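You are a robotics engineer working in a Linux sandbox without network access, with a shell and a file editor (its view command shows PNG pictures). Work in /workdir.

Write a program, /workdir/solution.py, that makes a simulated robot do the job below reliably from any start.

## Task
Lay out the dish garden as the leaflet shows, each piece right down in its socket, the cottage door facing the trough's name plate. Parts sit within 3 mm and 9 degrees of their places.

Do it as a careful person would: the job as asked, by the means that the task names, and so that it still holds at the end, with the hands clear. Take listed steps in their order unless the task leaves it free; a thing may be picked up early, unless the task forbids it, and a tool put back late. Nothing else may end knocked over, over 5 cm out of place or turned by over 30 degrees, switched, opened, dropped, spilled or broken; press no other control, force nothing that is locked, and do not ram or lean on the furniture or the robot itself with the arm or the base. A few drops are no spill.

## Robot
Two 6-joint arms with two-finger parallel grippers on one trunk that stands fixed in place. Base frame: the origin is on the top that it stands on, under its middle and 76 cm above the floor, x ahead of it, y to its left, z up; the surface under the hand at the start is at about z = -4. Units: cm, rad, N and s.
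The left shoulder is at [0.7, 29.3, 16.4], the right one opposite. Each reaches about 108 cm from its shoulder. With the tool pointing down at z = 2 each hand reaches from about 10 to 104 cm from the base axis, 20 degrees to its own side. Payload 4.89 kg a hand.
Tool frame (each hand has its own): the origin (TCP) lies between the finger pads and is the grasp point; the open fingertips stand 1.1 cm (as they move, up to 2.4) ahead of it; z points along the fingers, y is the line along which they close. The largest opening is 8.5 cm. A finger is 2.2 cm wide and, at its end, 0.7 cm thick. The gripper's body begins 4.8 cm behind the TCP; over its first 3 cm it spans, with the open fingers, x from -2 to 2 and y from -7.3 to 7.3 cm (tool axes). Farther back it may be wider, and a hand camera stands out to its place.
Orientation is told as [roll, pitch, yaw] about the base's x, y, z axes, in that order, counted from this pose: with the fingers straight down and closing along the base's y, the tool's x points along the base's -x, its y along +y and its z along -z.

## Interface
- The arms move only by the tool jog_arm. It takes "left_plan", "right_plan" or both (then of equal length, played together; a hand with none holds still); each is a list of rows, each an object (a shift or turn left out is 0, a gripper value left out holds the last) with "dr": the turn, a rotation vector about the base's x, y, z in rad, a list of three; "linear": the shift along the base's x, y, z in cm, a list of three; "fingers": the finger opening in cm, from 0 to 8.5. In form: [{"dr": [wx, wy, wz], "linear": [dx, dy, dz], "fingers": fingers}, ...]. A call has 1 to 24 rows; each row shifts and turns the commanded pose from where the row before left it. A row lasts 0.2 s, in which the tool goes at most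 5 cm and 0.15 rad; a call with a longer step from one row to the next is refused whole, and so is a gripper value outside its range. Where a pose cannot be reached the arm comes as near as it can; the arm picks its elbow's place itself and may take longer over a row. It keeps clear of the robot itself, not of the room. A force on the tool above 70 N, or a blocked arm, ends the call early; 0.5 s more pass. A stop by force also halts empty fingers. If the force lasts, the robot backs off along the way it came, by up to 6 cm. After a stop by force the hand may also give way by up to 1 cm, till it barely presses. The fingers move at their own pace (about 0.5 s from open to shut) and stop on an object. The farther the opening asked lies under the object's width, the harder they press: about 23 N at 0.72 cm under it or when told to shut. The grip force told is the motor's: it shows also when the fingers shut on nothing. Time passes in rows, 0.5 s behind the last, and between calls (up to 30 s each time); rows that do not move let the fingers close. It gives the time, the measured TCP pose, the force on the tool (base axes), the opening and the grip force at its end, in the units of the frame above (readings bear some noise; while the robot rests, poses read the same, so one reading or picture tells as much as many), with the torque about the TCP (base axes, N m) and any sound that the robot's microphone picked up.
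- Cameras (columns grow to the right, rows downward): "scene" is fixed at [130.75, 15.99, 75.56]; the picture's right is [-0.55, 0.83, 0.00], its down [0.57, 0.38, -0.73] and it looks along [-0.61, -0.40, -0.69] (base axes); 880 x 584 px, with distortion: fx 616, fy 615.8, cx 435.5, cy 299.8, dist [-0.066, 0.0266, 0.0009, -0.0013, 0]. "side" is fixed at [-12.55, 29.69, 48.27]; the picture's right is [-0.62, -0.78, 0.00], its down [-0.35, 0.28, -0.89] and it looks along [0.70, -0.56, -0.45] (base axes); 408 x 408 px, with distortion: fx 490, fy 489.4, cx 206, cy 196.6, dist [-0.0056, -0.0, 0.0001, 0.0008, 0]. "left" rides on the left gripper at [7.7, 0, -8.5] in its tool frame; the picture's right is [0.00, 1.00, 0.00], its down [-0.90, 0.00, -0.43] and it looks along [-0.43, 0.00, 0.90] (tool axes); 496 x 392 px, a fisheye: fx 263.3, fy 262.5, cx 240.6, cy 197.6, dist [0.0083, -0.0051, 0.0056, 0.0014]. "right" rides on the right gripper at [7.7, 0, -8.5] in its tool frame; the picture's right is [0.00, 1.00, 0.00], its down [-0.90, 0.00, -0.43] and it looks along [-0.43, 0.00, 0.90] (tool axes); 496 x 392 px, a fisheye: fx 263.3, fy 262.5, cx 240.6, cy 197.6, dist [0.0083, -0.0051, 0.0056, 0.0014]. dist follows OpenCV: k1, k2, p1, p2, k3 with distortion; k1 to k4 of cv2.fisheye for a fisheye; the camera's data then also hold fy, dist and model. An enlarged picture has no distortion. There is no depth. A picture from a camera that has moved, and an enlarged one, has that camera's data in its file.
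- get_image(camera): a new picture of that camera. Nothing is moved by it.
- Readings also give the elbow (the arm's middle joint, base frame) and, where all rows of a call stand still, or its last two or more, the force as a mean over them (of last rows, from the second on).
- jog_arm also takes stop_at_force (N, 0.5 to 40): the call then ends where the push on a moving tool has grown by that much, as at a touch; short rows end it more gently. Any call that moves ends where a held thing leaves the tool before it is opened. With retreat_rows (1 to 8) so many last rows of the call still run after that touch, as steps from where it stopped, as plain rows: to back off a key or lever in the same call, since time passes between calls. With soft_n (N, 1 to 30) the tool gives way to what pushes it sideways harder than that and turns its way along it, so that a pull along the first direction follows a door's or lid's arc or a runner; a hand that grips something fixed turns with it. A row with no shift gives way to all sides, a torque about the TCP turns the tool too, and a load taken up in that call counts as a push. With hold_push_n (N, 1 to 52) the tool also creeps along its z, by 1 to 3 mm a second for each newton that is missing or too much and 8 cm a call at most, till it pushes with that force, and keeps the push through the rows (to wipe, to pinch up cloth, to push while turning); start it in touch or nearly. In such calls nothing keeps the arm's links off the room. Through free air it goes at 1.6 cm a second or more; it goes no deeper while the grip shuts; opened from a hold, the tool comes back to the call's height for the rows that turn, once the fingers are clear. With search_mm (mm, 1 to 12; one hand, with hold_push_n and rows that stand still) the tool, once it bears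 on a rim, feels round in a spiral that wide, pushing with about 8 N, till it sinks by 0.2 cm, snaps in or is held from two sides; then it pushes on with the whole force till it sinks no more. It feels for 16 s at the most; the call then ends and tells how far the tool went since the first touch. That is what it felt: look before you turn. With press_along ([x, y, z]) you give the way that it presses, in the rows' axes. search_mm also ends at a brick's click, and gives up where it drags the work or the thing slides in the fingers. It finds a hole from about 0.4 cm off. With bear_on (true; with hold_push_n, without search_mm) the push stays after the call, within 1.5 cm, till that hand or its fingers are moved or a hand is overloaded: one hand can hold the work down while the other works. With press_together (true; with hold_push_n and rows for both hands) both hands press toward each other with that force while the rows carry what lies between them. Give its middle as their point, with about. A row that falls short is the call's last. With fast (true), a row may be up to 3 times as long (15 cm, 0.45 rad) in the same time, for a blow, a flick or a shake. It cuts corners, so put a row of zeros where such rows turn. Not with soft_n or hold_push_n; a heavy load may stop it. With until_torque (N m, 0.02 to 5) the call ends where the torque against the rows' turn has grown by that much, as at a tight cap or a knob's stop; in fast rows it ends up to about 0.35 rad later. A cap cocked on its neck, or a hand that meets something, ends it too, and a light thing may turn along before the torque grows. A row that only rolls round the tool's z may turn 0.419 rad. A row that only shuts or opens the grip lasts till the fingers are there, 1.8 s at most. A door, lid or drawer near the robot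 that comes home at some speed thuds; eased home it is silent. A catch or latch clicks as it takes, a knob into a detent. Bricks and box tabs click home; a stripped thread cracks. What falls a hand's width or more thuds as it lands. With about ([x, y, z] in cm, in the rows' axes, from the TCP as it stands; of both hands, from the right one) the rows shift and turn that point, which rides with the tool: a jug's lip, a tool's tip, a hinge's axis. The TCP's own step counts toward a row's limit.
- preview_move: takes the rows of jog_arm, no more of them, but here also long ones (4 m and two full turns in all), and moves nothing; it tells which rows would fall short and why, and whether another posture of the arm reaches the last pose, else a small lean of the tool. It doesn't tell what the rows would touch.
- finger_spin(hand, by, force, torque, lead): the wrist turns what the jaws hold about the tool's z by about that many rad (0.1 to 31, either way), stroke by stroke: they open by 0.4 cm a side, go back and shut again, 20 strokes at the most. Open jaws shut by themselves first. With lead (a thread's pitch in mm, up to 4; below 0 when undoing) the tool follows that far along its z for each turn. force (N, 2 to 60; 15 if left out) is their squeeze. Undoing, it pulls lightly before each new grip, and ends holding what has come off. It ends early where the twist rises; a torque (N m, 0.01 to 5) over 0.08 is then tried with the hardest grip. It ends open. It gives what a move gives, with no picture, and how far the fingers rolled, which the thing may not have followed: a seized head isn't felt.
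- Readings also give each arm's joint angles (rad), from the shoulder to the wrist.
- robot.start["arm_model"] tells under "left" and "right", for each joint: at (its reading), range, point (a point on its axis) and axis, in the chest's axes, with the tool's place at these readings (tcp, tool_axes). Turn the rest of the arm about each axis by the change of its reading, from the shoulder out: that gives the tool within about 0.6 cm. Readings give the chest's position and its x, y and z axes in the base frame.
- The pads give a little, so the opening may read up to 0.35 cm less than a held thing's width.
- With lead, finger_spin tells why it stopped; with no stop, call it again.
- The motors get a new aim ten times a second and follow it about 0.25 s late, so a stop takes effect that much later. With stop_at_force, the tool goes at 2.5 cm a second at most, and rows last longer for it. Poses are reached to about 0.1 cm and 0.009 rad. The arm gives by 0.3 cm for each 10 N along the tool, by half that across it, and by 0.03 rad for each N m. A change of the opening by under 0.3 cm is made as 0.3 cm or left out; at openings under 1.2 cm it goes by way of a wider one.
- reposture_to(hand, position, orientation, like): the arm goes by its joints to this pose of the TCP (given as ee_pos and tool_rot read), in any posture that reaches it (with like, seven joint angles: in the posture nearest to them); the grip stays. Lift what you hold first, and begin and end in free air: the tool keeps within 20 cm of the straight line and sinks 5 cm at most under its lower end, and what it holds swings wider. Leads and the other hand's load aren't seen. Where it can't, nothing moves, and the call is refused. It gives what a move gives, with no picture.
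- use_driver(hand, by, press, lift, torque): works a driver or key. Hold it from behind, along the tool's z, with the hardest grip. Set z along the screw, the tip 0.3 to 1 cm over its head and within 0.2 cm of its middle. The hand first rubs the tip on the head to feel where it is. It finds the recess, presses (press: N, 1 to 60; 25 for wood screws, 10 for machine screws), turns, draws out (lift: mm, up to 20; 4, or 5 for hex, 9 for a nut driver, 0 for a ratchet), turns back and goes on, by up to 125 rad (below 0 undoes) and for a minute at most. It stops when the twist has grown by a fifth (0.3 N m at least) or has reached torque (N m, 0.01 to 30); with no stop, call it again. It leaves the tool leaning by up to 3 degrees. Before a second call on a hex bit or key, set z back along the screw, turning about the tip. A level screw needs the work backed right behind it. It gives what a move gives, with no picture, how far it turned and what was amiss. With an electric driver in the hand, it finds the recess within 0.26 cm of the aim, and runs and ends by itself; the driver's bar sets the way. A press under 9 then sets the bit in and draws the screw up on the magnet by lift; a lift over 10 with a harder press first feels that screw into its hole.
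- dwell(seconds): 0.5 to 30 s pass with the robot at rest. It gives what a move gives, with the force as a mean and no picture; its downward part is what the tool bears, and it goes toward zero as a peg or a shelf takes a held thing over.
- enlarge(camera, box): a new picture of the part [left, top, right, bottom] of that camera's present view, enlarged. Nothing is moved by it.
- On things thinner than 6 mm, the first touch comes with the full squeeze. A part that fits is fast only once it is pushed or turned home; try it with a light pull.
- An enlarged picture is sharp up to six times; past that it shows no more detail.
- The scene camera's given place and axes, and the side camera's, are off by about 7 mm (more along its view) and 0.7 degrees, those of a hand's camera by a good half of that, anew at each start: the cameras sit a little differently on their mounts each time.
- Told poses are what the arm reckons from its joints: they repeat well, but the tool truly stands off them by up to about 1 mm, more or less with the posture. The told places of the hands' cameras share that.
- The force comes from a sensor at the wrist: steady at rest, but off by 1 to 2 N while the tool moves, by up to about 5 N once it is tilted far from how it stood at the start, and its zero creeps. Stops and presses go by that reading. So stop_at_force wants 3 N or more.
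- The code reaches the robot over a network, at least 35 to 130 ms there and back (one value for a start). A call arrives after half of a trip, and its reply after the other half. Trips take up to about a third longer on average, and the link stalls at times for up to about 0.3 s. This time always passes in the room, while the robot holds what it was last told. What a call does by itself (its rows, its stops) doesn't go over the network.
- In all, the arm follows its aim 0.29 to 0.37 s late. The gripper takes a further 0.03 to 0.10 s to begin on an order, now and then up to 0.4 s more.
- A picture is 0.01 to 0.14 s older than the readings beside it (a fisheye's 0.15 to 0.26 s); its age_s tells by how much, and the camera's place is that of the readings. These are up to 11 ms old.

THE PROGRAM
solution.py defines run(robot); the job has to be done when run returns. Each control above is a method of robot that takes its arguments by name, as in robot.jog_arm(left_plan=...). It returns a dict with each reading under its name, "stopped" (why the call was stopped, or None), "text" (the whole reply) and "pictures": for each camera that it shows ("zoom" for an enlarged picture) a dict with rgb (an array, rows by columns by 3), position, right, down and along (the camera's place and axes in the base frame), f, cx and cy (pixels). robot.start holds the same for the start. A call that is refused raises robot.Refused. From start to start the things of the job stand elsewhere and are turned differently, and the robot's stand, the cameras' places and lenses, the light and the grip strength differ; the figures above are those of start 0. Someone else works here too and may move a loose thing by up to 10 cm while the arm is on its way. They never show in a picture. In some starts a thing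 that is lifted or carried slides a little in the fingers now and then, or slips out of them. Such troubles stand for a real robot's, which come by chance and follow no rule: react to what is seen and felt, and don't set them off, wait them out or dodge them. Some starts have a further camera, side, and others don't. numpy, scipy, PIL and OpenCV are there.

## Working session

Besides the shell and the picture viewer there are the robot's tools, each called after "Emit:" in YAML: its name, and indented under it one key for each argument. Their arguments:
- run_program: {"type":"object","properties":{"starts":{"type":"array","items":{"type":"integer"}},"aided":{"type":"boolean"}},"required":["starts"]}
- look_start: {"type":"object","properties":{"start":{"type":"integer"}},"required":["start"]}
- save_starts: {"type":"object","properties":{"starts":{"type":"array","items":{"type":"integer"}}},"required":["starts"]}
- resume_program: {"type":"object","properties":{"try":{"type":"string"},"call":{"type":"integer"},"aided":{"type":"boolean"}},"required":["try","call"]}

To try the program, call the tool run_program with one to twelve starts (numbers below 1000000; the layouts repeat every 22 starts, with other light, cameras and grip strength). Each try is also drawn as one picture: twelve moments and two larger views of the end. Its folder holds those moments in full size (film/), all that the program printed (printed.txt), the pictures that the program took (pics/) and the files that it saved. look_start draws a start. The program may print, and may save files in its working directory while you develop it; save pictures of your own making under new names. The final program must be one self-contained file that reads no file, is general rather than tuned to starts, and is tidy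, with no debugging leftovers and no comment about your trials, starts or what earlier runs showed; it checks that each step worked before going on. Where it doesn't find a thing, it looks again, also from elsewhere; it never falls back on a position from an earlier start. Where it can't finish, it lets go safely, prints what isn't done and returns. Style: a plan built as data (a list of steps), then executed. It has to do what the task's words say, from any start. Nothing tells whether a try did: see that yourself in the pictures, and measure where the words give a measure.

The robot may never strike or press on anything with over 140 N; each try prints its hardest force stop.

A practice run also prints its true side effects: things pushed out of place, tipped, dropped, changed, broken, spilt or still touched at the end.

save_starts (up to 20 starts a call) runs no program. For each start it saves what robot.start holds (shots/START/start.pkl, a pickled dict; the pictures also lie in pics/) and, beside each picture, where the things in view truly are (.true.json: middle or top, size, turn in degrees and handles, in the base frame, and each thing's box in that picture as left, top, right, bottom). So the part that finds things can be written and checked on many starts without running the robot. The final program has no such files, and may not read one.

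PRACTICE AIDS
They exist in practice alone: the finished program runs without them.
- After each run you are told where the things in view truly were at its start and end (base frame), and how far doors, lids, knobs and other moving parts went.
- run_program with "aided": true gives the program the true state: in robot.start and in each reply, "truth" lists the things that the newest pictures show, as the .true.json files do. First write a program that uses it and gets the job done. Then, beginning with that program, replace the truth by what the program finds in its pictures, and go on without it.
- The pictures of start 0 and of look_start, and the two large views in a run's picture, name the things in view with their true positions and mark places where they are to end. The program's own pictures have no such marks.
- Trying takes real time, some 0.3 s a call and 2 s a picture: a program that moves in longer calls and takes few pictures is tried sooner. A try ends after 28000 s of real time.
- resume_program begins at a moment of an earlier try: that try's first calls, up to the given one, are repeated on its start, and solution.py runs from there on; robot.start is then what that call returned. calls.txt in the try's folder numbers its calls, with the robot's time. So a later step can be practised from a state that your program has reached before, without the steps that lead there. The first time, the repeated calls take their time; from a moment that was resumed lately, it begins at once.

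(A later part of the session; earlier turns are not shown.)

```bash
cd /workdir; sed -n 1330,1780p solution.py
```

```text
HALF_TURN = pose(rotation=spin(np.pi * Z))


def tilt_of(frame):
    return angle_between(frame[..., :3, 2], Z)


def standing_on(level, frame):
    """A prior: the piece stands upright at this level, near this pose."""
    def prior(other):
        return np.r_[other[:2, 2] / 0.004, (other[2, 3] - level) / 0.04, other[:2, 3] - frame[:2, 3]]
    return prior


def best_of(findings):
    return max([UNSEEN, *findings], key=lambda finding: finding.quality)


def facing(shape, frame, views):
    """How much better the colours suit this pose than the one half a turn on, over the cm2 where they differ."""
    total = 0.0
    for view in views:
        patch = Patch(view, carry(frame, shape.middle), shape.radius + 0.5, 0.1)
        (depths, ours), (_, theirs) = (patch.paints(shape, turned[:3, :3]) for turned in (frame, frame @ HALF_TURN))
        cells = (ours != theirs) & (np.minimum(ours, theirs) > LEAVES) & (patch.open_range > depths - 0.2)
        if cells.any():
            (a, peak_a), (b, peak_b) = (paint_density(patch.colours[cells], paints[cells]) for paints in (ours, theirs))
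            total += np.log((a / peak_a + 0.01) / (b / peak_b + 0.01)).sum() * patch.cell ** 2
    return total


class Search:
    """Looks in some views for a piece of a kind whose middle is within `span` of a spot."""

    def __init__(self, kind, views, spot, span, space):
        self.kind, self.shape, self.space, self.solids = kind, kind.shape, space, impassable(space)
        self.views = views = [replace(view, wary=True) for view in views]
        steps = np.arange(-span, span + 1e-6, 0.2)
        places = spot + np.stack(np.meshgrid(steps, steps, np.arange(-2.1, 2.2, 0.3)), axis=-1).reshape(-1, 3)
        over_table = within(carry(inv(space.room), places), TABLE_X, TABLE_Y, -0.5)
        self.places = places[over_table & (distance_to(self.solids, places, 1.0) > 0.2)]
        self.heights = self.places[:, 2] - ground_under(space.trough, self.places)
        self.patches = [Patch(view, spot, self.shape.radius + 2.0 + span, 0.2) for view in views]
        self.worths = [min(np.sqrt(view.sharpness(spot) / 40), 1) for view in views]
        size = len(self.patches[0].shown) - len(self.patches[0].grid(self.shape.radius + 0.5)) + 1
        self.lookups = [np.clip(np.round(patch.cells(self.places)).astype(int) + size // 2, 0, size - 1) @ [1, size]
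                        for patch in self.patches]

    def placed(self, rotation, count=None):
        """The score and pose of the best place for this rotation, by the paints in the first `count` views."""
        if not len(self.places):
            return -1.0, None
        agreed = counted = 0.0
        for patch, worth, lookup in zip(self.patches[:count], self.worths, self.lookups):
            score, share = patch.scores(self.shape, rotation)
            agreed, counted = agreed + (worth * score * share).ravel()[lookup], counted + (worth * share).ravel()[lookup]
        gap = np.abs(self.heights + ((self.kind.body.corners - self.shape.middle) @ rotation[2]).min())
        scores = agreed / np.maximum(counted, 0.3) - 0.08 * np.minimum(gap, 1.5)
        best = scores.argmax()
        return scores[best], pose(self.places[best] - rotation @ self.shape.middle, rotation)

    def rough(self, rotations, count):
        if len(rotations) > 100:
            rotations = sorted(rotations, key=lambda rotation: -self.placed(rotation, 1)[0])[:60]
        found = sorted((self.placed(rotation) for rotation in rotations), key=lambda entry: -entry[0])
        return [frame for score, frame in found[:count] if score > FAINT]

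    def settle(self, frame, standing):
        """What comes of fitting the piece's edges, starting at this pose."""
        levels = ground_under(self.space.trough, frame[:3, 3] + 0.6 * np.array([X, Y, -X, -Y]))
        level = levels[np.abs(levels - frame[2, 3]).argmin()]
        prior = standing_on(level, frame) if standing else near(frame, 0.4, 0.3, about=self.shape.middle)
        fit = refine(self.shape, frame, self.views, prior, (0.5, 0.3, 0.15))
        if self.kind.repeats == 1 and facing(self.shape, fit.frame, self.views) < 0:
            fit = fit._replace(frame=fit.frame @ HALF_TURN)
        sunk = -distance_to(self.solids, carry(fit.frame, self.kind.body.corners), 1.0).min()
        doubt = 0.3 * max(sunk - 0.4, 0)
        if not standing:
            by_a_step = np.ptp(ground_under(self.space.trough, around(carry(fit.frame, self.shape.middle), self.shape.radius))) > 0
            off_rest = 0 if by_a_step else angle_between(self.kind.rests, fit.frame[2, :3]).min()
            doubt += 0.04 + 0.015 * tilt_of(fit.frame) + np.interp(off_rest / DEG, (6, 14), (0, 0.07))
        return Finding(quality(self.shape, fit, self.views) - doubt, fit.frame, standing)

    def standing(self):
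        return best_of(self.settle(frame, True) for frame in self.rough(self.kind.upright(), 2))

    def around(self, frame):
        """The best finding that starts from about this pose's rotation, or from one that looks alike."""
        turned = [self.placed((frame @ turn)[:3, :3])[1] for turn in [np.eye(4)] + self.kind.look_alikes()]
        return best_of(self.settle(start, False) for start in turned if start is not None)

    def upright_or_leaning(self):
        standing = self.standing()
        return best_of([standing, self.settle(standing.frame, False)]) if standing.quality > 0 else standing

    def tumbled(self, starts=18):
        frames = self.rough(np.concatenate([self.kind.upright(), self.kind.tumbled()]), starts)
        best = best_of(self.settle(frame, False) for frame in frames)
        return best_of([best, self.around(best.frame)]) if best.quality > POSSIBLE else best


def marked_spots(view, marks, space):
    """For each of these paints, the places on the table where the view shows a patch of it, with its strength."""
    cell = 0.3
    points = carry(space.room, level_grid((TABLE_X[0] - 2, TABLE_X[1]), TABLE_Y, 0, cell))
    points[..., 2] = ground_under(space.trough, points) + 2.0
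    shown = replace(view, wary=True).shows(points) & (distance_to(space.furniture(), points, 2.0) > 0.5)
    if not shown.any():
        return {}
    colours = view.colours(view.sample(view.project(points)[0], 0.2 * np.median(view.sharpness(points[shown]))))
    spots = {}
    for mark in marks:
        like = np.float32(likeness(colours, mark) * shown)
        blobs = cv2.GaussianBlur(like, (0, 0), 0.7 / cell) - cv2.GaussianBlur(like, (0, 0), 2.5 / cell)
        peaks = (blobs > 0.12) & (blobs >= cv2.dilate(blobs, np.ones((15, 15), np.uint8)))
        spots[mark] = list(zip(blobs[peaks], points[peaks] - 0.4 * Z))
    return spots


def views_of(views, spot, count=2):
    """The views that show a spot best, each from another place."""
    probes = spot + 1.5 * np.vstack([np.eye(3), -np.eye(3)[:2], np.zeros(3)])
    ranked = sorted(((view.shows(probes).mean() ** 2 * np.sqrt(view.sharpness(spot)), index)
                     for index, view in enumerate(views)), reverse=True)
    chosen = []
    for worth, index in ranked:
        sight = views[index].eye[:3, 3] - spot
        if worth > 0.4 and all(angle_between(sight, other.eye[:3, 3] - spot) > 0.1 for other in chosen):
            chosen.append(views[index])
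    return chosen[:count]


@dataclass(eq=False)
class Piece:
    """A piece of the kit: its step in the plan, its pose where that is known, and how well it is known."""
    kind: Kind
    step: tuple = None
    frame: np.ndarray = None
    standing: bool = False
    quality: float = 0.0
    studied: bool = False
    seated: bool = False
    last_seen: np.ndarray = None
    rejected: list = field(default_factory=list)
    shunned: list = field(default_factory=list)

    @property
    def middle(self):
        return carry(self.frame, self.kind.shape.middle)

    def found(self, finding, studied=False):
        (self.quality, self.frame, self.standing), self.studied, self.seated = finding, studied, False

    def lost(self, near_spot):
        self.found(UNSEEN)
        self.last_seen = near_spot


def in_the_way(pieces, but=None):
    return [(piece.kind.shape, piece.frame) for piece in pieces if piece.frame is not None and piece is not but]


def is_taken(pieces, point):
    return any(shape.distance(carry(inv(frame), point)) < 0.5 for shape, frame in in_the_way(pieces))


def discover(pieces, new_views, other_views, space):
    """Looks through the new views for the pieces whose places aren't known, the surest first.

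    A faint likeness is worth following up only for a piece that has not led astray more than once.
    """
    marks = {piece.kind.mark for piece in pieces if piece.frame is None}
    spots = {mark: [] for mark in marks}
    for view in new_views:
        for mark, found in marked_spots(view.behind(in_the_way(pieces)), marks, space).items():
            spots[mark] += found
    for thorough, enough in ((False, SURE), (True, LIKELY)):
        views = [view.behind(in_the_way(pieces)) for view in new_views + other_views]
        offers = []
        for kind in dict.fromkeys(piece.kind for piece in pieces if piece.frame is None):
            for spot in [spot for spot in distinct(spots[kind.mark]) if not is_taken(pieces, spot)][:8]:
                if chosen := views_of(views, spot):
                    search = Search(kind, chosen, spot, 2.6, space)
                    offers.append((best_of([search.standing(), search.tumbled(6) if thorough else UNSEEN]), kind))
        for finding, kind in sorted(offers, key=lambda offer: -offer[0].quality):
            piece = next((piece for piece in pieces if piece.kind is kind and piece.frame is None), None)
            if piece and finding.quality > (FAINT if thorough and len(piece.rejected) < 2 else enough):
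                middle = carry(finding.frame, kind.shape.middle)
                doubted = sum(np.linalg.norm(middle - spot) < 2 for spot, _ in piece.rejected)
                if doubted <= (finding.quality > SURE) and not is_taken(pieces, middle):
                    piece.found(finding)


def distinct(spots):
    """The spots by falling strength, without those that lie by a stronger one."""
    kept = []
    for _, spot in sorted(spots, key=lambda entry: -entry[0]):
        if all(np.linalg.norm(spot - other) > 2.2 for other in kept):
            kept.append(spot)
    return kept


# ---------------------------------------------------------------- choosing how to take a piece and where to put it

# `take` is the tool's pose at the piece, `put` its pose where the piece is set down. A move's `purpose` is
# to seat the piece, to stage it on the open table for a better hold, or to fetch it there by any pinch.
Move = namedtuple("Move", "cost side pinch take put postures purpose")
NO_MOVE = Move(np.inf, *[None] * 6)
Reach = namedtuple("Reach", "costs low high")
STAGE_AIMS = [(-14, 25), (-30, 26), (2, 25)]
GOOD_MOVE, STAGING_COST = 4.0, 1.5
# The leaflet is light and loose. Where there is no other way to a piece, the arm may brush it back this far.
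LEAFLET_GIVE = 1.3


def top_of(solid):
    return solid.frame[2, 3] + np.abs(solid.frame[2, :3]) @ solid.half


def tall_solids(pieces):
    return [solid for piece in pieces for solid in placed(piece.kind.bulk, piece.frame) if top_of(solid) > CLUTTER_TOP]


def ceiling_at(space, point):
    """The height above which a hand or its load is free to travel near a point."""
    tops = [top_of(solid) for solid in space.tall if np.linalg.norm((solid.frame[:3, 3] - point)[:2]) < 8]
    return max([CLUTTER_TOP] + tops) + MARGIN + 0.2


def raised(space, tools, balls):
    """Tool poses lifted straight up, till these balls that ride on the tool are free to travel."""
    lowest = (carry(tools, balls[:, :3])[..., 2] - balls[:, 3]).min(-1)
    ceiling = ceiling_at(space, tools.reshape(-1, 4, 4)[0, :3, 3])
    return shifted(tools, np.maximum(ceiling - lowest, 2.0)[..., None] * Z)


def loaded_hand_balls(kind, pinch, grip):
    """The balls of a hand and of the piece that it holds; `grip` is the piece's pose in the tool's frame."""
    return np.vstack([coarse_hand_balls(pinch.width), [*carry(grip, kind.shape.middle), kind.shape.radius - 0.6]])


def squared(kind, frame):
    """The frame of a round piece turned about its own axis so that its y is level."""
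    if kind.repeats or tilt_of(frame) < 0.01:
        return frame
    return frame @ pose(rotation=spin(np.arctan2(frame[2, 1], frame[2, 0]) * Z))


def shortfall(room, least, enough):
    """A cost that is 0 from `enough` on, grows to 1 at `least`, and is infinite below."""
    return np.where(room < least, np.inf, np.clip((enough - room) / (enough - least), 0, 1))


def cheapest(moves):
    return min([NO_MOVE, *moves], key=lambda move: move.cost)


class Planner:
    """Weighs all holds of both hands on a kind of piece, at poses where it is or might be put.

    `shunned` lists the moves that have failed; holds like theirs cost more.
    """

    def __init__(self, space, kind, others, shunned):
        self.space, self.kind, self.others, self.shunned = space, kind, others, shunned
        self.ground = placed([TABLE], space.room) + placed(TRAY, space.trough)
        self.things = space.furniture() + [
            solid for other in others for drop in (0, 1.5) for solid in placed(other.kind.bulk, shifted(other.frame, -drop * Z))]
        self.known = {}

    def reaches(self, frame):
        """For each pinch and hand, the cost and the joints of every hold in every like position of the piece."""
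        key = frame.tobytes()
            self.known[key] = [self._reach(frame, holds) for holds in self.kind.holds]

    def _reach(self, frame, holds):
        tools = (frame @ self.kind.same @ holds.tools[:, None]).reshape(-1, 4, 4)
        middle, pinch = carry(frame, self.kind.body.middle), holds.pinch
        tilts = angle_between(tools[:, :3, 2], -Z)
        sight = unit(carry(tools, CAMERA_IN_TOOL[:3, 3]) - middle)
        costs = np.where(tilts < 75 * DEG, 0.4 * tilts ** 2 + 0.25 * sight[:, 2] ** 2 + np.abs(tools[:, 2, 1]), np.inf)
        high = raised(self.space, tools, coarse_hand_balls(pinch.span))
        clear = ceiling_at(self.space, middle) - carry(frame, self.kind.shape.corners)[:, 2].min()
        high[:, 2, 3] = np.maximum(high[:, 2, 3], tools[:, 2, 3] + clear)
        joints = {side: self._joints(side, tools, high, np.isfinite(costs)) for side in SIDES}
        costs[np.isnan(joints["left"][0, :, 0]) & np.isnan(joints["right"][0, :, 0])] = np.inf
        corners = np.array([[x, sign * (pinch.width / 2 + y), fingertip(pinch.width), 0]
                            for x in (-PAD_HALF, PAD_HALF) for y in (0, 0.6) for sign in (-1, 1)])
        hand = np.vstack([hand_balls(pinch.span), LINK_BALLS[4]])
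        for solids, balls, least, enough in ((self.ground, corners, 0.01, 0.3), (self.ground, hand, 0.12, 0.4),
                                             (self.things, hand, 0.25, 1.2)):
            live = np.flatnonzero(np.isfinite(costs))
            solids = [solid for solid in solids if distance_to([solid], middle, 30.0) < 30]
            gaps = distance_to(solids, carry(tools[live], balls[:, :3]), 6.0) - balls[:, 3]
            costs[live] += 0.7 * shortfall(gaps.min(1), least, enough)
        shape = (len(holds.tools), len(self.kind.same))
        return {side: Reach((costs + self._arm_costs(side, q, np.isfinite(costs))).reshape(shape),
                            *np.nan_to_num(q).reshape(2, *shape, 6)) for side, q in joints.items()}

    @staticmethod
    def _joints(side, low, high, wanted):
        """The joints at the low and the high poses; not a number where the arm can't go from one to the other."""
        joints = np.full((2, len(low), 6), np.nan)
        (below, low_ok), (above, high_ok) = joints_for(side, low[wanted]), joints_for(side, high[wanted])
        good = low_ok & high_ok & (joint_distance(below, above) < 50) & (np.minimum(wrist_reach(below), wrist_reach(above)) > 9)
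        joints[:, np.flatnonzero(wanted)[good]] = below[good], above[good]
        return joints

    def _arm_costs(self, side, joints, wanted):
        costs = np.where(wanted & np.isfinite(joints[0, :, 0]), 0, np.inf)
        for postures, least in zip(joints, (-MARGIN, 0)):
            live = np.flatnonzero(np.isfinite(costs))
            if len(live):
                q = postures[live]
                room = self.space.working_room(side, q)
                costs[live] += (0.2 * shortfall(room, least, 3.0) + 1.5 * np.maximum(-room, 0)
                                + 0.3 * shortfall(np.minimum(q - JOINT_LOW, JOINT_HIGH - q).min(1), 0, 0.25))
        return costs

    def hop(self, start, end, purpose):
        """The cheapest move of the piece from one pose to another."""
        best, same = NO_MOVE, self.kind.same
        for holds, here, there in zip(self.kind.holds, self.reaches(start), self.reaches(end)):
            for side in SIDES:
                first, second, rows = here[side], there[side], np.arange(len(holds.tools))
                taking = first.costs + joint_distance(first.high, self.space.postures[side]) / 300
                for failed in self.shunned:
                    taking += 2.0 * (failed.side == side) * (joint_distance(first.low, failed.postures[1]) < 12)
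                i = taking.argmin(1)
                leaving = second.costs + joint_distance(second.high, first.high[rows, i][:, None]) / 300
                j = leaving.argmin(1)
                costs = holds.costs + taking[rows, i] + leaving[rows, j]
                for k in np.argsort(costs)[:8]:
                    if costs[k] < best.cost:
                        postures = np.array([first.high[k, i[k]], first.low[k, i[k]], second.high[k, j[k]], second.low[k, j[k]]])
                        move = Move(costs[k] + self._detour(side, postures), side, holds.pinch,
                                    start @ same[i[k]] @ holds.tools[k], end @ same[j[k]] @ holds.tools[k], postures, purpose)
                        best = cheapest([best, move])
        return best

    def _detour(self, side, postures):
        """A cost for the way from taking to putting, by how far the straight move would cut into the furniture."""
        return np.clip(-self.space.link_room(side, np.linspace(postures[0], postures[2], 9)).min() / 7, 0, 1.5)

    @cached_property
    def stage_spots(self):
        """Free spots on the open table, where a piece can be set down to be taken anew."""
        offsets = level_grid((-6, 6), (-2, 8), 0, 2.0).reshape(-1, 3)
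        grids = [carry(self.space.room, offsets + [*aim, TABLE_Z]) for aim in STAGE_AIMS]
        return [grid[np.argmax(distance_to(self.things, grid + 1.5 * Z, 8.0) - 0.05 * np.linalg.norm(offsets, axis=1))]
                for grid in grids]

    def stagings(self, spot, upright):
        """Poses in which the piece stands, or lies, at a spot."""
        if upright:
            turns = spin(np.outer(np.arange(0, 180, 45) * DEG if self.kind.repeats else [0], Z))
        else:
            sides = spin(np.pi / 2 * Y) @ spin(np.outer([0, np.pi / 2] if self.kind.repeats in (1, 2) else [0], Z))
            turns = (spin(np.outer(np.arange(0, 360, 45) * DEG, Z))[:, None] @ sides).reshape(-1, 3, 3)
        return [pose(spot - (self.kind.body.corners @ turn[2]).min() * Z, turn) for turn in turns]

    def way(self, start, goal, lying=True):
        """The first move of the cheapest way to the goal, by way of lying and standing on the open table if need be."""
        best = self.hop(start, goal, "seat")
        for upright in (True, False)[:1 + lying]:
            for spot in self.stage_spots:
                if best.cost < (GOOD_MOVE if best.purpose == "seat" else 2 * GOOD_MOVE + STAGING_COST):
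                    return best
                for stage in self.stagings(spot, upright):
                    move = self.hop(start, stage, "stage")
                    if move.cost < best.cost:
                        onward = self.hop(stage, goal, "seat") if upright else self.way(stage, goal, False)
                        best = cheapest([best, move._replace(cost=move.cost + STAGING_COST + onward.cost)])
        return best

    def fetch(self, frame):
        """A move that pinches the piece from any side, however it lies, and takes it to the open table."""
        corners = carry(frame, self.kind.body.corners)
        middle = np.array([*carry(frame, self.kind.body.middle)[:2], corners[:, 2].min()])
        spread = np.linalg.norm(carry(frame, self.kind.shape.corners)[:, :2] - middle[:2], axis=1).max()
        bare = copy(self.space)
        bare.clutter = TABLE
        bare.tall = self.ground[1:] + [solid for other in self.others for solid in placed(other.kind.bulk, other.frame)]
        for step, give in ((10, 0), (2.5, 0), (2.5, LEAFLET_GIVE)):
            bare.fixtures = {**FURNITURE, "leaflet": placed([FURNITURE["leaflet"]], pose(-give * Y))[0]}
            lump = Lump(np.ptp(self.kind.body.corners, axis=0).min(), np.ptp(corners[:, 2]), min(2 * spread + 0.6, WIDEST), step)
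            planner = Planner(bare, lump, self.others, self.shunned)
            move = cheapest(planner.hop(pose(middle, spin(turn * DEG * Z)), pose(self.stage_spots[0]), "fetch")
                            for turn in np.arange(0, 15, min(step, 5)))
            if move.side:
                break
        return move

    def toward(self, frame, goal):
        move = self.way(squared(self.kind, frame), goal)
        for turn in (5, 10):
            if move.cost > 2 * GOOD_MOVE + STAGING_COST and not self.kind.repeats and tilt_of(frame) < 0.1:
                move = cheapest([move, self.way(frame @ pose(rotation=spin(turn * DEG * Z)), goal, False)])
        return move if move.side else self.fetch(frame)

    def aside(self, frame):
        """A move that takes the piece to the open table as it is."""
        lowest = (self.kind.body.corners @ frame[2, :3]).min()
        move = cheapest(self.hop(frame, pose(spot - lowest * Z, frame[:3, :3]), "stage") for spot in self.stage_spots)
        return move if move.side else self.fetch(frame)

    def has_room(self, side, tool, opening):
        """Whether the hand can be at this pose, or all but."""
        q, reachable = joints_for(side, tool)
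        balls = hand_balls(opening)
        gaps = distance_to(self.ground + self.things, carry(tool, balls[:, :3])) - balls[:, 3]
        return reachable[0] and gaps.min() > -0.35 and self.space.link_room(side, q)[0] > -MARGIN - 0.3

    def parking(self, side, tool):
        """The nearest posture from which the tool, leaning as it does, can come down on a free spot of the table."""
        tools = np.array([pose([*spot[:2], tool[2, 3]], spin(yaw * DEG * Z) @ tool[:3, :3])
                          for spot in self.stage_spots for yaw in range(0, 360, 20)])
        low = tools.copy()
        low[:, 2, 3] = TABLE_Z + 2
        joints = self._joints(side, low, tools, np.full(len(tools), True))
        costs = self._arm_costs(side, joints, True) + joint_distance(np.nan_to_num(joints[1]), self.space.postures[side]) / 300
        if np.isinf(costs.min()):
            raise Setback("no free spot is in reach")
        return joints[1, costs.argmin()]

    def is_passable(self, move, frame):
        """Whether the arm finds its ways for a move, with the other arm at rest."""
        space, side = copy(self.space), move.side
        space.postures = {**RESTS, side: self.space.postures[side]}
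        space.riding = {**self.space.riding, side: coarse_hand_balls(move.pinch.span)}
        if not space.route(side, move.postures[0], 80):
            return False
        space.postures[side], space.loaded = move.postures[0], side
        space.riding[side] = loaded_hand_balls(self.kind, move.pinch, inv(move.take) @ frame)
        return bool(space.route(side, move.postures[2], 80))

    def best(self, frame, goal=None):
        """The best passable move toward a goal, or just out of the way."""
        for _ in range(6):
            move = self.aside(frame) if goal is None else self.toward(frame, goal)
            if not move.side or self.is_passable(move, frame):
                return move
            self.shunned.append(move)
        return NO_MOVE


# ---------------------------------------------------------------- moving and looking

ROW_SHIFT, ROW_TURN, CALL_ROWS = 4.6, 0.135, 24
```

```bash
cd /workdir; sed -n 1780,2125p solution.py
```

```text
ROW_SHIFT, ROW_TURN, CALL_ROWS = 4.6, 0.135, 24
STILL = {"linear": [0, 0, 0]}


def steps_between(tools):
    """For each step from one pose to the next, the share of a row's limits that it takes."""
    turns = turn_of(tools[1:, :3, :3] @ np.swapaxes(tools[:-1, :3, :3], 1, 2))
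    shifts = np.diff(tools[:, :3, 3], axis=0)
    return np.maximum(np.linalg.norm(shifts, axis=1) / ROW_SHIFT, np.linalg.norm(turns, axis=1) / ROW_TURN)


class Rig:
    """The robot's controls, in terms of poses, joint paths and views."""

    def __init__(self, robot):
        self.robot, self.space = robot, Space()
        self.cameras = {name: Camera(name) for name in robot.start["pictures"]}
        self.take(robot.start)

    def take(self, reading):
        self.reading = reading
        for side in SIDES:
            self.space.postures[side] = np.delete(reading[side + "_joint angles"], 2)

    def tool(self, side):
        axes = Rotation.from_euler("xyz", self.reading[side + "_tool_rot"]).as_matrix()
        return pose(self.reading[side + "_ee_pos"], axes @ TOOL_DOWN)

    def opening(self, side):
        return self.reading[side + "_opening"]

    def jog(self, side, rows, **options):
        """Plays rows; tells whether they ran to their end."""
        try:
            self.take(self.robot.jog_arm(**{side + "_plan": rows}, **options))
        except self.robot.Refused as refusal:
            raise Setback(f"a move was refused: {refusal}") from None
        if any("out of reach" in key for key in self.reading):
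            raise Setback("a pose was out of reach")
        if "left the tool" in (self.reading["stopped"] or ""):
            raise Setback("it slipped out of the fingers")
        return not self.reading["stopped"]

    def play(self, side, tools, opening=None, **options):
        """Goes through these poses, a row each, and settles; tells whether it got to the end."""
        tools = np.concatenate([tools, tools[-1:]])
        for first in range(0, len(tools), CALL_ROWS):
            batch = [self.tool(side), *tools[first:first + CALL_ROWS]]
            rows = [{"linear": (b[:3, 3] - a[:3, 3]).tolist(), "dr": turn_of(b[:3, :3] @ a[:3, :3].T).tolist()}
                    for a, b in zip(batch, batch[1:])]
            if opening is not None:
                rows[0]["fingers"] = float(opening)
            if not self.jog(side, rows, **options):
                return False
        return True

    def line(self, side, goal, pace):
        start = self.tool(side)
        distance, angle = apart(start, goal)
        count = int(max(distance / pace, angle / min(ROW_TURN, pace / 12))) + 1
        return between(start, goal, np.arange(1, count + 1) / count)

    def glide(self, side, goal, pace=2.0):
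        """Goes straight to a pose, by `pace` cm a row."""
        if not self.play(side, self.line(side, goal, pace)):
            raise Setback(self.reading["stopped"])

    def feel(self, side, goal, pace, force):
        """Goes straight toward a pose, till the tool is pushed by that force; tells whether it got there."""
        return self.play(side, self.line(side, goal, pace), stop_at_force=force)

    def grip(self, side, opening):
        self.jog(side, [{"fingers": float(np.clip(opening, 0, WIDEST))}, STILL])

    def follow(self, side, path, opening=None):
        """Follows a joint path, more slowly with a load and where there is little room."""
        tools = []
        for a, b in zip(path, path[1:]):
            q = np.linspace(a, b, 2 + int(joint_distance(a, b) / 0.5))
            pace = np.clip(0.4 + self.space.travel_room(side, q[1:]) / 4, 0.4, 0.6 if side == self.space.loaded else 1)
            rows = np.r_[0, np.cumsum(steps_between(tool_at(side, q)) / pace)]
            shares = np.interp(np.linspace(0, rows[-1], 2 + int(rows[-1]))[1:], rows, np.linspace(0, 1, len(q)))
            tools += list(tool_at(side, a + np.r_[shares, 1][:, None] * (b - a)))
        if not self.play(side, np.array(tools[:-1]), opening):
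            raise Setback(self.reading["stopped"])

    def raw_pixels(self, name, points):
        """Where points lie in a camera's own, distorted picture."""
        lens = self.robot.start["pictures"][name]
        told = self.tool(name) @ CAMERA_IN_TOOL if name in SIDES else View.of(self.cameras[name], lens).told
        local = carry(inv(told @ self.cameras[name].mount), points)
        angle = angle_between(local, Z)[..., None]
        square = np.tan(np.minimum(angle, 1.0)) ** 2
        out = angle if name in SIDES else np.sqrt(square) * (1 + lens["dist"][0] * square + lens["dist"][1] * square ** 2)
        return unit(local[..., :2]) * out * lens["f"] + [lens["cx"], lens["cy"]]

    def look(self, name, points=None):
        """An enlarged view of these points, or of all that the camera sees; None where they are out of its sight."""
        size = np.array(self.robot.start["pictures"][name]["rgb"].shape[1::-1])
        low, high = np.zeros(2), size - 1
        if points is not None:
            pixels = self.raw_pixels(name, points)
            middle, half = (pixels.max(0) + pixels.min(0)) / 2, np.maximum(np.ptp(pixels, axis=0), size.max() / 6) / 2
            low, high = np.maximum(middle - half, low), np.minimum(middle + half, high)
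            if np.any(high - low < np.minimum(half, size / 2)):
                return None
        picture = self.robot.enlarge(camera=name, box=[int(edge) for edge in (*low, *high)])["pictures"]["zoom"]
        blockers = [(TRAY_SHAPE, self.space.trough)] + [(screen, self.space.room) for screen in SCREENS]
        for side in SIDES:
            blockers += arm_blockers(side, self.space.postures[side], self.tool(side), self.opening(side), side == name)
        return View.of(self.cameras[name], picture, blockers)


# ---------------------------------------------------------------- the leaflet

# The leaflet's steps, in its order. A step seats a piece on the trough or on another piece: where its foot comes
# to be, in the frame of what it goes on, and how deep it goes in. No piece is turned against the trough, whose y
# points to the name plate, as the cottage's y does to its door.
Step = namedtuple("Step", "piece on foot depth")
LEAFLET = [
    Step("echeveria", "trough", (-10.8, -5.6, -0.6), 1.2),
    Step("nerve plant", "trough", (-6.0, -5.5, -0.6), 1.2),
    Step("fern", "trough", (2.0, -5.5, -0.6), 1.2),
    Step("cottage", "trough", (8.7, -4.5, -0.2), 0.8),
    Step("cottage roof", "cottage", (0, 0, 3.5), 0.7),
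    Step("chimney", "cottage roof", (-1.2, 0, 1.7), 1.6),
    Step("beehive", "trough", (-10.6, 0, -0.6), 1.2),
    Step("bridge", "trough", (-2.8, 1.2, -0.6), 1.2),
    Step("well", "trough", (4.7, 1.7, -0.2), 0.8),
    Step("yellow toadstool", "trough", (-5.6, 6.2, -0.6), 1.2),
    Step("red toadstool", "trough", (11.0, 1.4, -0.6), 1.2),
    Step("fence", "trough", (3.8, 6.6, -0.6), 1.2),
    Step("fence", "trough", (10.0, 6.6, -0.6), 1.2),
    Step("lantern post", "trough", (-10.1, 5.8, -0.6), 1.2),
    Step("firebox", "lantern post", (0, 0, 3.6), 0.7),
    Step("lantern roof", "firebox", (0, 0, 1.8), 0.6),
]


# ---------------------------------------------------------------- getting about and looking round

# Sights are (azimuth, elevation) in degrees, from the thing looked at to the camera.
TROUGH_SIGHTS = {"left": [(150, 80), (90, 50), (180, 50), (30, 60)], "right": [(150, 45), (90, 55), (0, 70), (180, 80)]}
SURVEY_SIGHTS = [(120, 55), (200, 55)]
STUDY_SIGHTS = [(0, 70), (50, 35), (-50, 35), (120, 40), (-120, 40), (180, 55)]
SURVEY_SPOTS = [(-46, -19), (-52, -3), (-48, 15), (-30, -9), (-28, 14), (-8, 17), (0, -3), (12, 17), (26, 10), (26, -7),
                (19, -19), (-45, 32), (-20, 32), (5, 32), (25, 32), (-46, -31), (22, -31)]


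class Scout:
    """Moves the arms, one at a time, and keeps track of the trough and the pieces."""

    def __init__(self, robot):
        self.rig = Rig(robot)
        self.space = self.rig.space
        self.pieces = [Piece(KINDS[step.piece], step) for step in LEAFLET]
        self.side, self.held = "left", None

    def others(self, but=None):
        return [piece for piece in self.pieces if piece.frame is not None and piece is not but and piece is not self.held]

    def mind_pieces(self):
        self.space.tall = tall_solids(self.others())

    def go(self, posture, opening=None, effort=400):
        """Takes the working arm round all obstacles to a posture."""
        self.mind_pieces()
        path = self.space.route(self.side, posture, effort)
        if not path:
            raise Setback(f"the {self.side} arm found no way")
        self.rig.follow(self.side, path, opening)

    def rest(self):
        self.go(RESTS[self.side])

    def use(self, side):
        """Makes this the working arm; the other one goes to rest."""
        if side != self.side:
            self.rest()
            self.side = side

    def unfold(self):
        """Brings the right elbow forward under the wall bracket."""
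        lift = self.space.postures["right"][1]
        for first in np.argsort(np.abs(ELBOW_GATE[:, 1] - lift)) if lift < -0.08 else ():
            if path := self.space.route("right", ELBOW_GATE[first], effort=30):
                return self.rig.follow("right", path + list(ELBOW_GATE[first + 1:]))

    def look(self, name, spot, radius):
        """A list with a camera's view of a spot; empty where the spot is out of its sight."""
        view = self.rig.look(name, around(spot, radius))
        return [view] if view else []

    def look_from(self, spot, radius, sight, distance, sides=None):
        """A list with a hand camera's view of a spot from about that sight; empty where no arm gets there."""
        self.mind_pieces()
        for side in sides or (self.side, mate_of(self.side)):
            for posture in islice(viewing_postures(self.space, side, spot, direction(*sight), distance), 3):
                with suppress(Setback):
                    self.use(side)
                    self.go(posture, effort=100)
                    return self.look(side, spot, radius)
        return []

    def look_round(self, spot, radius, count, skip=0):
        """Close views of a spot from several sides, turned away from the leaflet."""
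        x, y, _ = spot - carry(self.space.room, FURNITURE["leaflet stand"].frame[:3, 3])
        sights = [(np.arctan2(y, x) / DEG + azimuth, elevation) for azimuth, elevation in STUDY_SIGHTS[skip:]]
        return list(islice((view for sight in sights for view in self.look_from(spot, radius, sight, 22)), count))

    def look_across(self, spot, radius, axis, views):
        """A view across an axis through a spot, which tells one end from the other, unless these views have one."""
        def slant(way):
            return abs(unit(way) @ axis)

        if min(slant(view.eye[:3, 3] - spot) for view in views) < 0.3:
            return []
        sights = sorted(((azimuth, 25) for azimuth in range(0, 360, 45)), key=lambda sight: slant(direction(*sight)))
        return next(filter(None, (self.look_from(spot, radius, sight, 22) for sight in sights[:4])), [])

    def look_over_table(self):
        """Enlarged scene views that together cover the table."""
        tiles = [[[x + a, y, z] for a in (-18, 18) for y in (-26, 22) for z in (-4, 3)] for x in (-45, -17, 14)]
        return [view for tile in tiles if (view := self.rig.look("scene", carry(self.space.room, tile)))]

    def unhidden(self, views, piece):
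        """The views, minding that the other pieces may hide this one."""
        return [view.behind(in_the_way(self.others(piece))) for view in views]

    def find_the_trough(self):
        """Finds the trough, and by its rings how the cameras sit."""
        sightings = (find_trough(replace(self.rig.look(name), blockers=[])) for name in ["scene", *self.rig.cameras])
        trough = next((trough for trough in sightings if trough is not None), None)
        if trough is None:
            raise Setback("the trough is nowhere in sight")
        self.space.room[:] = self.space.trough[:] = trough
        views = []
        for side in ("left", "right"):
            self.use(side)
            if side == "right":
                self.unfold()
            for sight in TROUGH_SIGHTS[side]:
                views += self.look_from(trough[:3, 3], 16, sight, 32, [side])
            self.rest()
            if side == "left":
                views += self.look("scene", trough[:3, 3], 18)
            self.space.room[:] = self.space.trough[:] = trough = calibrate(trough, views)

    def watch_trough(self):
        """Sees whether the trough has slid, with all that it and its board bear; gives the views of it."""
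        before = self.space.trough.copy()
        views = self.look("scene", before[:3, 3], 17)
        for view in views:
            now = track_trough(before, view.behind(in_the_way(self.pieces)))
            if now is not None and np.dot(apart(before, now), (1, TROUGH_X[1])) > 0.15:
                for piece in self.others():
                    if ground_under(before, piece.middle) > TABLE_Z:
                        piece.frame = now @ inv(before) @ piece.frame
                self.space.trough[:] = now
        return views

    def lookouts(self, last_seen):
        """Yields new views of the table, each time with older ones that may help; first round the spot last seen."""
        spots = list(carry(self.space.room, [[*spot, TABLE_Z + 2] for spot in SURVEY_SPOTS]))
        if last_seen is not None:
            spots.sort(key=lambda spot: np.linalg.norm(spot - last_seen))
            yield self.look_from(last_seen, 14, (120, 70), 32), self.look("scene", last_seen, 14)
        for sight in SURVEY_SIGHTS:
            self.rest()
            self.watch_trough()
            wide = self.look_over_table()
            yield wide, []
            for spot in spots:
                yield self.look_from(spot, 14, sight, 32), wide

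    def find(self, wanted):
        """Looks round till the places of these pieces are known, or there is nowhere left to look."""
        for new, older in self.lookouts(wanted[0].last_seen):
            discover(self.pieces, new, older, self.space)
            while unsure := next((piece for piece in self.others() if piece.quality < SURE and not piece.studied), None):
                self.study(unsure)
                if unsure.frame is None:
                    discover(self.pieces, new, older, self.space)
            if all(piece.frame is not None for piece in wanted):
                return

    def find_the_pieces(self):
        self.find(self.pieces)

    def study(self, piece):
        """Looks at a piece from several sides, to tell how it lies; forgets its place if it isn't there."""
        spot, radius = piece.middle, piece.kind.shape.radius + 3.5
        views = self.look_round(spot, radius, 2) + self.look("scene", spot, radius)
        search = views and Search(piece.kind, self.unhidden(views, piece), spot, 2.6, self.space)
        finding = best_of([search.standing(), search.tumbled(), search.around(piece.frame)] if search else [])
        if finding.quality > POSSIBLE and not finding.standing:
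            spot = carry(finding.frame, piece.kind.shape.middle)
            if profile := self.look_across(spot, radius, finding.frame[:3, 2], views):
                views += profile
                search = Search(piece.kind, self.unhidden(views, piece), spot, 1.6, self.space)
                finding = best_of([search.standing(), search.tumbled(6), search.around(finding.frame)])
        if finding.quality > LIKELY:
            piece.found(finding, studied=True)
        else:
            piece.rejected.append((spot, finding))
            piece.lost(spot)
            discover(self.pieces, views, [], self.space)

    def locate(self, piece):
        """Makes sure that a piece's pose is known well enough to choose a hold; tells whether it is."""
        for _ in range(5):
            if piece.frame is None:
                self.find([piece])
            if piece.frame is None:
                likeliest = best_of(finding for _, finding in piece.rejected)
                if likeliest.quality < POSSIBLE:
                    return False
                piece.rejected.clear()
                piece.found(likeliest, studied=True)
            if piece.standing or piece.studied:
                return True
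            self.study(piece)
        return False

    def confirm(self, piece):
        """Measures a piece anew from the hand that is about to take it; tells whether it is still as it seemed."""
        shape = piece.kind.shape
        views = self.unhidden([view for name in (self.side, "scene") for view in self.look(name, piece.middle, shape.radius + 2)], piece)
        if not views:
            return piece.studied
        if piece.studied:
            prior = (standing_on(piece.frame[2, 3], piece.frame) if piece.standing
                     else near(piece.frame, 0.2, 0.04, about=shape.middle))
            fit = refine(shape, piece.frame, views, prior, (0.35, 0.2, 0.12))
            finding = Finding(quality(shape, fit, views), fit.frame, piece.standing)
            good = finding.quality > max(0.7 * piece.quality, POSSIBLE)
        else:
            finding = Search(piece.kind, views, piece.middle, 1.4, self.space).upright_or_leaning()
            good = finding.standing and finding.quality > 0.68
        if good:
            piece.frame = finding.frame
        else:
            piece.standing = piece.studied = False
        return good
```

```bash
cd /workdir; sed -n 2125,2425p solution.py
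```

```text
# ---------------------------------------------------------------- taking and seating pieces

ATTEMPTS, DESCENTS = 10, 3
HOVER, FAR = 0.9, 90.0
# How far a pose usually strays, and how far it may: along and then round the axes of the tool, or of the base.
IN_HAND = (0.15, 0.05, 0.15, 0.015, 0.06, 0.03), (0.35, 0.08, 0.35, 0.04, 0.2, 0.05)
BY_LEAVES = (0.15, 0.08, 0.15, 0.04, 0.06, 0.04), (0.35, 0.15, 0.35, 0.13, 0.2, 0.13)
IN_SOCKET = (0.08, 0.08, 0.08, 0.02, 0.02, 0.04), (0.4, 0.4, 0.5, 0.15, 0.15, 0.1)
SEATED_SHIFT, SEATED_TURN = 0.25, 6.5 * DEG


class Gardener(Scout):
    """Takes the pieces and seats them. While a piece is held, `grip` is its pose in the tool's frame."""

    def __init__(self, robot):
        super().__init__(robot)
        self.grip, self.squeeze, self.inspected = None, 0.0, False

    @property
    def tool(self):
        return self.rig.tool(self.side)

    def support_of(self, piece):
        return next((other for other in self.pieces if other.kind.name == piece.step.on), None)

    def place_of(self, piece):
        support = self.support_of(piece)
        return (self.place_of(support) if support else self.space.trough) @ pose(piece.step.foot)

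    def base_of(self, piece):
        """The shape and pose of what a piece goes on."""
        support = self.support_of(piece)
        return (support.kind.shape, support.frame) if support else (RINGS, self.space.trough)

    def planner(self, piece):
        self.mind_pieces()
        return Planner(self.space, piece.kind, self.others(piece), piece.shunned)

    def approach(self, piece, goal):
        """Chooses a move and brings the hand over the piece; gives None if the piece isn't as it seemed."""
        planner, seen = self.planner(piece), NO_MOVE
        for looks_left in (2, 1, 0):
            move = planner.best(piece.frame, goal)
            if not move.side:
                if piece.studied and goal is not None:
                    self.make_room(piece)
                raise Setback("no hand can take it where it lies")
            self.use(move.side)
            self.space.riding[move.side] = coarse_hand_balls(move.pinch.span)
            self.go(move.postures[0], move.pinch.span)
            if not looks_left or seen.side == move.side and joint_distance(seen.postures[0], move.postures[0]) < 20:
                return move
            if not self.confirm(piece):
                return None
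            seen = move

    def make_room(self, piece):
        """Moves the loose piece aside that lies nearest to this one or to its place."""
        spots = np.array([piece.middle, self.place_of(piece)[:3, 3]])
        gaps = {other: np.linalg.norm(spots - other.middle, axis=1).min() for other in self.others(piece) if not other.seated}
        if gaps and gaps[nearest := min(gaps, key=gaps.get)] < 14 and self.locate(nearest):
            self.handle(nearest, None)

    def is_holding(self):
        return self.held is not None and self.rig.opening(self.side) > self.squeeze + 0.2

    def pick(self, piece, move):
        """Takes the piece and lifts it."""
        rig, side = self.rig, self.side
        if rig.feel(side, move.take, 0.5, 8):
            rig.glide(side, move.take, 0.3)
        elif apart(self.tool, move.take)[0] < 0.4:
            rig.glide(side, shifted(self.tool, 0.15 * Z), 0.3)
        else:
            raise Setback("the hand met something on its way down")
        self.squeeze = 0.0 if move.purpose == "fetch" else max(move.pinch.width - 1.0, 0.0)
        rig.grip(side, self.squeeze)
        self.held, self.grip = piece, inv(self.tool) @ piece.frame
        if not self.is_holding():
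            piece.rejected.append((piece.middle, UNSEEN))
            raise Setback("the fingers closed on nothing")
        piece.rejected.clear()
        self.space.loaded, self.space.riding[side] = side, loaded_hand_balls(piece.kind, move.pinch, self.grip)
        rig.glide(side, shifted(self.tool, 1.8 * Z), 0.5)
        rig.glide(side, tool_at(side, move.postures[0])[0])

    def sight(self, piece, goal, base):
        """Measures how the piece sits in the hand; gives the goal as the hand's camera sees it, by its base."""
        shape = piece.kind.shape
        piece.frame = self.tool @ self.grip
        spot = carry(piece.frame, Z)
        own, scene = (self.unhidden(self.look(name, spot, shape.radius + 3.0), piece) for name in (self.side, "scene"))
        if base and own:
            offset = displacement(own[0], *base, [(shape, piece.frame)])
            goal = shifted(goal, offset)
            scene = [registered(view, base[0], shifted(base[1], offset), [(shape, piece.frame)]) for view in scene]
        views = [replace(view, slack=0.02) for view in own] + scene
        frame, agreed = fit_about(shape, piece.frame, views, self.tool[:3, :3], *(BY_LEAVES if piece.kind.leafy else IN_HAND))
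        if agreed < (0.5 if piece.kind.leafy else FAINT):
            raise Setback("it doesn't sit in the hand as it should")
        piece.frame, self.grip = frame, inv(self.tool) @ frame
        return goal if piece.kind.repeats else pose(goal[:3, 3], swing(frame[:3, 2], Z) @ frame[:3, :3])

    def bring_over(self, piece, goal, height, base=None):
        """Holds the piece at a height over a goal, by sight; gives the tool's pose that would put it there."""
        rig, side, aim = self.rig, self.side, goal @ inv(self.grip)
        for _ in range(3):
            if not rig.feel(side, shifted(aim, height * Z), 0.5, 6):
                rig.glide(side, shifted(self.tool, HOVER * Z), 0.5)
            before, seen = aim, self.sight(piece, goal, base)
            aim = seen @ inv(self.grip)
            if not self.planner(piece).has_room(side, aim, rig.opening(side)):
                raise Setback("the hand has no room to set it down")
            if np.all(np.less(apart(before, aim), (0.6, 7 * DEG))):
                break
        return aim

    def insert(self, piece, goal):
        """Lowers the piece into its socket, and feels for the socket where it meets the rim."""
        rig, side, depth = self.rig, self.side, piece.step.depth

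        def press(force):
            rig.feel(side, shifted(aim, -0.6 * Z), 0.12, force)
            return self.tool[2, 3] - aim[2, 3]

        for _ in range(DESCENTS):
            aim = self.bring_over(piece, goal, depth + HOVER, self.base_of(piece))
            if rig.feel(side, shifted(aim, (depth + 0.4) * Z), 0.3, 6):
                rig.glide(side, shifted(aim, (depth + 0.3) * Z), 0.3)
            short = press(4)
            if short > max(0.3, depth - 0.6):
                rig.jog(side, [STILL] * 3, hold_push_n=10, search_mm=3.5, press_along=[0, 0, -1])
                short = self.tool[2, 3] - aim[2, 3]
            if short > 0.15:
                short = press(8)
            if short < 0.3:
                return
            rig.glide(side, shifted(self.tool, (depth + HOVER - short) * Z), 0.4)
        raise Setback("it doesn't go into its socket")

    def set_down(self, aim):
        """Lowers the tool toward a pose, and on till what it holds bears on the table."""
        if self.rig.feel(self.side, shifted(aim, 0.7 * Z), 0.5, 5):
            self.rig.feel(self.side, shifted(aim, -2.0 * Z), 0.12, 4)

    def rise(self):
        self.mind_pieces()
        self.rig.glide(self.side, raised(self.space, self.tool, self.space.riding[self.side]), 1.5)

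    def let_go(self, opening):
        if self.held:
            self.held.frame = self.tool @ self.grip
        self.held = self.space.loaded = None
        self.rig.grip(self.side, opening)
        self.space.riding[self.side] = coarse_hand_balls(self.rig.opening(self.side))
        self.rise()

    def sits_right(self, piece, frame):
        place, middle = self.place_of(piece), piece.kind.shape.middle
        turn = min(apart(frame, like)[1] for like in place @ piece.kind.same) if piece.kind.repeats else tilt_of(frame)
        return np.linalg.norm(carry(frame, middle) - carry(place, middle)) < SEATED_SHIFT and turn < SEATED_TURN

    def check(self, piece, from_above=True):
        """Looks whether a piece sits right down in its place; where that is in doubt, from further sides too."""
        shape, views = piece.kind.shape, self.watch_trough()
        place = self.place_of(piece)
        spot, radius = carry(place, shape.middle), 8.0
        for skip in (0, 1)[1 - from_above:]:
            views += self.look_round(spot, radius, 2, skip) if skip else self.look(self.side, spot, radius)
            shown = [registered(view, RINGS, self.space.trough, [(shape, place)]) for view in self.unhidden(views, piece)]
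            frame, agreed = fit_about(shape, place, shown, np.eye(3), *IN_SOCKET)
            if piece.kind.repeats == 1 and facing(shape, frame, shown) < 0:
                frame = frame @ HALF_TURN
            if agreed > CLEAR and self.sits_right(piece, frame):
                break
        if agreed < CLEAR and (rival := Search(piece.kind, shown, spot, 1.6, self.space).tumbled()).quality > agreed + 0.03:
            agreed, frame, _ = rival
        if agreed < POSSIBLE or not self.sits_right(piece, frame):
            piece.found(Finding(SURE, frame, False), studied=agreed > LIKELY)
        else:
            piece.frame, piece.studied, piece.seated = place, True, True

    def recover(self, piece):
        """Frees the hand after a setback; what it still holds is set down on the open table."""
        rig, side = self.rig, self.side
        with suppress(Setback):
            if self.is_holding():
                self.rise()
                self.go(self.planner(piece).parking(side, self.tool))
        with suppress(Setback):
            if self.is_holding():
                corners = carry(self.tool @ self.grip, piece.kind.body.corners)
                self.set_down(shifted(self.tool, (ground_under(self.space.trough, corners) - corners[:, 2]).max() * Z))
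        slipped = self.held and not self.is_holding()
        with suppress(Setback):
            self.let_go(max(rig.opening(side), self.squeeze + 1.0) + 1.0)
        piece.standing = piece.studied = False
        if slipped and np.linalg.norm((piece.frame - self.place_of(piece))[:2, 3]) < 1.0:
            self.check(piece)
        elif slipped:
            piece.lost(np.r_[piece.middle[:2], ground_under(self.space.trough, piece.middle) + 1.5])

    def handle(self, piece, goal):
        """Takes a piece to a goal or a step nearer to it; with no goal, to the open table."""
        move, self.inspected = None, False
        try:
            move = self.approach(piece, goal)
            if move:
                self.carry_out(piece, move)
        except Setback as setback:
            print(f"{piece.kind.name}: {setback}")
            piece.shunned += [move] if move else []
            self.recover(piece)

    def carry_out(self, piece, move):
        goal = move.put @ inv(move.take) @ piece.frame
        self.pick(piece, move)
        self.go(move.postures[2])
        if move.purpose == "seat":
            piece.frame, trough = self.tool @ self.grip, self.space.trough.copy()
            self.watch_trough()
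            if apart(trough, self.space.trough)[0] > 2.0:
                raise Setback("the trough has been moved")
            self.insert(piece, self.space.trough @ inv(trough) @ goal)
            self.let_go(max(move.pinch.span, self.rig.opening(self.side) + 0.8))
            self.check(piece)
        else:
            upright = move.purpose == "stage" and tilt_of(goal) < 0.1
            self.set_down(self.bring_over(piece, goal, HOVER + 0.3) if upright else goal @ inv(self.grip))
            self.let_go(max(move.pinch.span, self.rig.opening(self.side) + 0.8))
            piece.found(Finding(SURE, piece.frame, upright or piece.standing))

    def bring_near(self, piece):
        """Fetches a far piece early, if the arm would have no room for it once the pieces before it stand."""
        if piece.frame is None or min(np.linalg.norm(piece.middle - carry(MIRROR[side], SHOULDER)) for side in SIDES) < FAR:
            return
        built = [replace(other, frame=self.place_of(other)) for other in self.pieces[:self.pieces.index(piece)]]
        later = copy(self.space)
        later.tall = tall_solids(built)
        move = Planner(later, piece.kind, built, []).toward(piece.frame, self.place_of(piece))
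        if later.tall and (move.purpose in (None, "fetch") or later.link_room(move.side, move.postures[:2]).min() < 0):
            spot = piece.middle
            for _ in range(3):
                if self.locate(piece) and np.linalg.norm(piece.middle - spot) < 10:
                    self.handle(piece, None)

    def seat(self, piece):
        """Works on a piece till it is seen to sit in its place."""
        support = self.support_of(piece)
        for _ in range(ATTEMPTS):
            if piece.seated or support and not support.seated or not self.locate(piece):
                return
            self.handle(piece, self.place_of(piece))

    def inspect(self):
        """Looks the whole garden over, and checks closely each piece that doesn't seem to sit as it was left."""
        if self.inspected:
            return
        self.rest()
        views = self.watch_trough()
        for sight in ((100, 50), (180, 55)):
            views += self.look_from(self.space.trough[:3, 3] + 2 * Z, 16, sight, 32)
        views = [registered(view, RINGS, self.space.trough, in_the_way(self.pieces)) for view in views]
        for piece in [piece for piece in self.pieces if piece.seated]:
            shape, shown = piece.kind.shape, self.unhidden(views, piece)
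            fit = refine(shape, piece.frame, shown, near(piece.frame, 0.15, 0.05, about=shape.middle), (0.3, 0.15))
            covered = any(other.seated and self.support_of(other) is piece for other in self.pieces)
            if not covered and (quality(shape, fit, shown) < 0.6 or not self.sits_right(piece, fit.frame)):
                self.check(piece, from_above=False)
        self.inspected = True


# ---------------------------------------------------------------- the job

def make_plan(pieces):
    """The steps of the job, each a method of the gardener with its arguments."""
    seating = [(Gardener.seat, piece) for piece in pieces]
    return [(Gardener.find_the_pieces,), *[(Gardener.bring_near, piece) for piece in pieces], *seating,
            *[(Gardener.inspect,), *seating] * 2, (Gardener.rest,)]


def run(robot):
    gardener = Gardener(robot)
    try:
        gardener.find_the_trough()
    except Setback as setback:
        print(f"Not done: nothing is laid out, because {setback}")
        return
    for action, *arguments in make_plan(gardener.pieces):
        try:
            action(gardener, *arguments)
        except Setback as setback:
            print(f"{action.__name__.replace('_', ' ')}: {setback}")
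    left = [piece.kind.name for piece in gardener.pieces if not piece.seated]
    print("Not done: " + ", ".join(left) if left else "Every piece was seen to sit in its place.")
```

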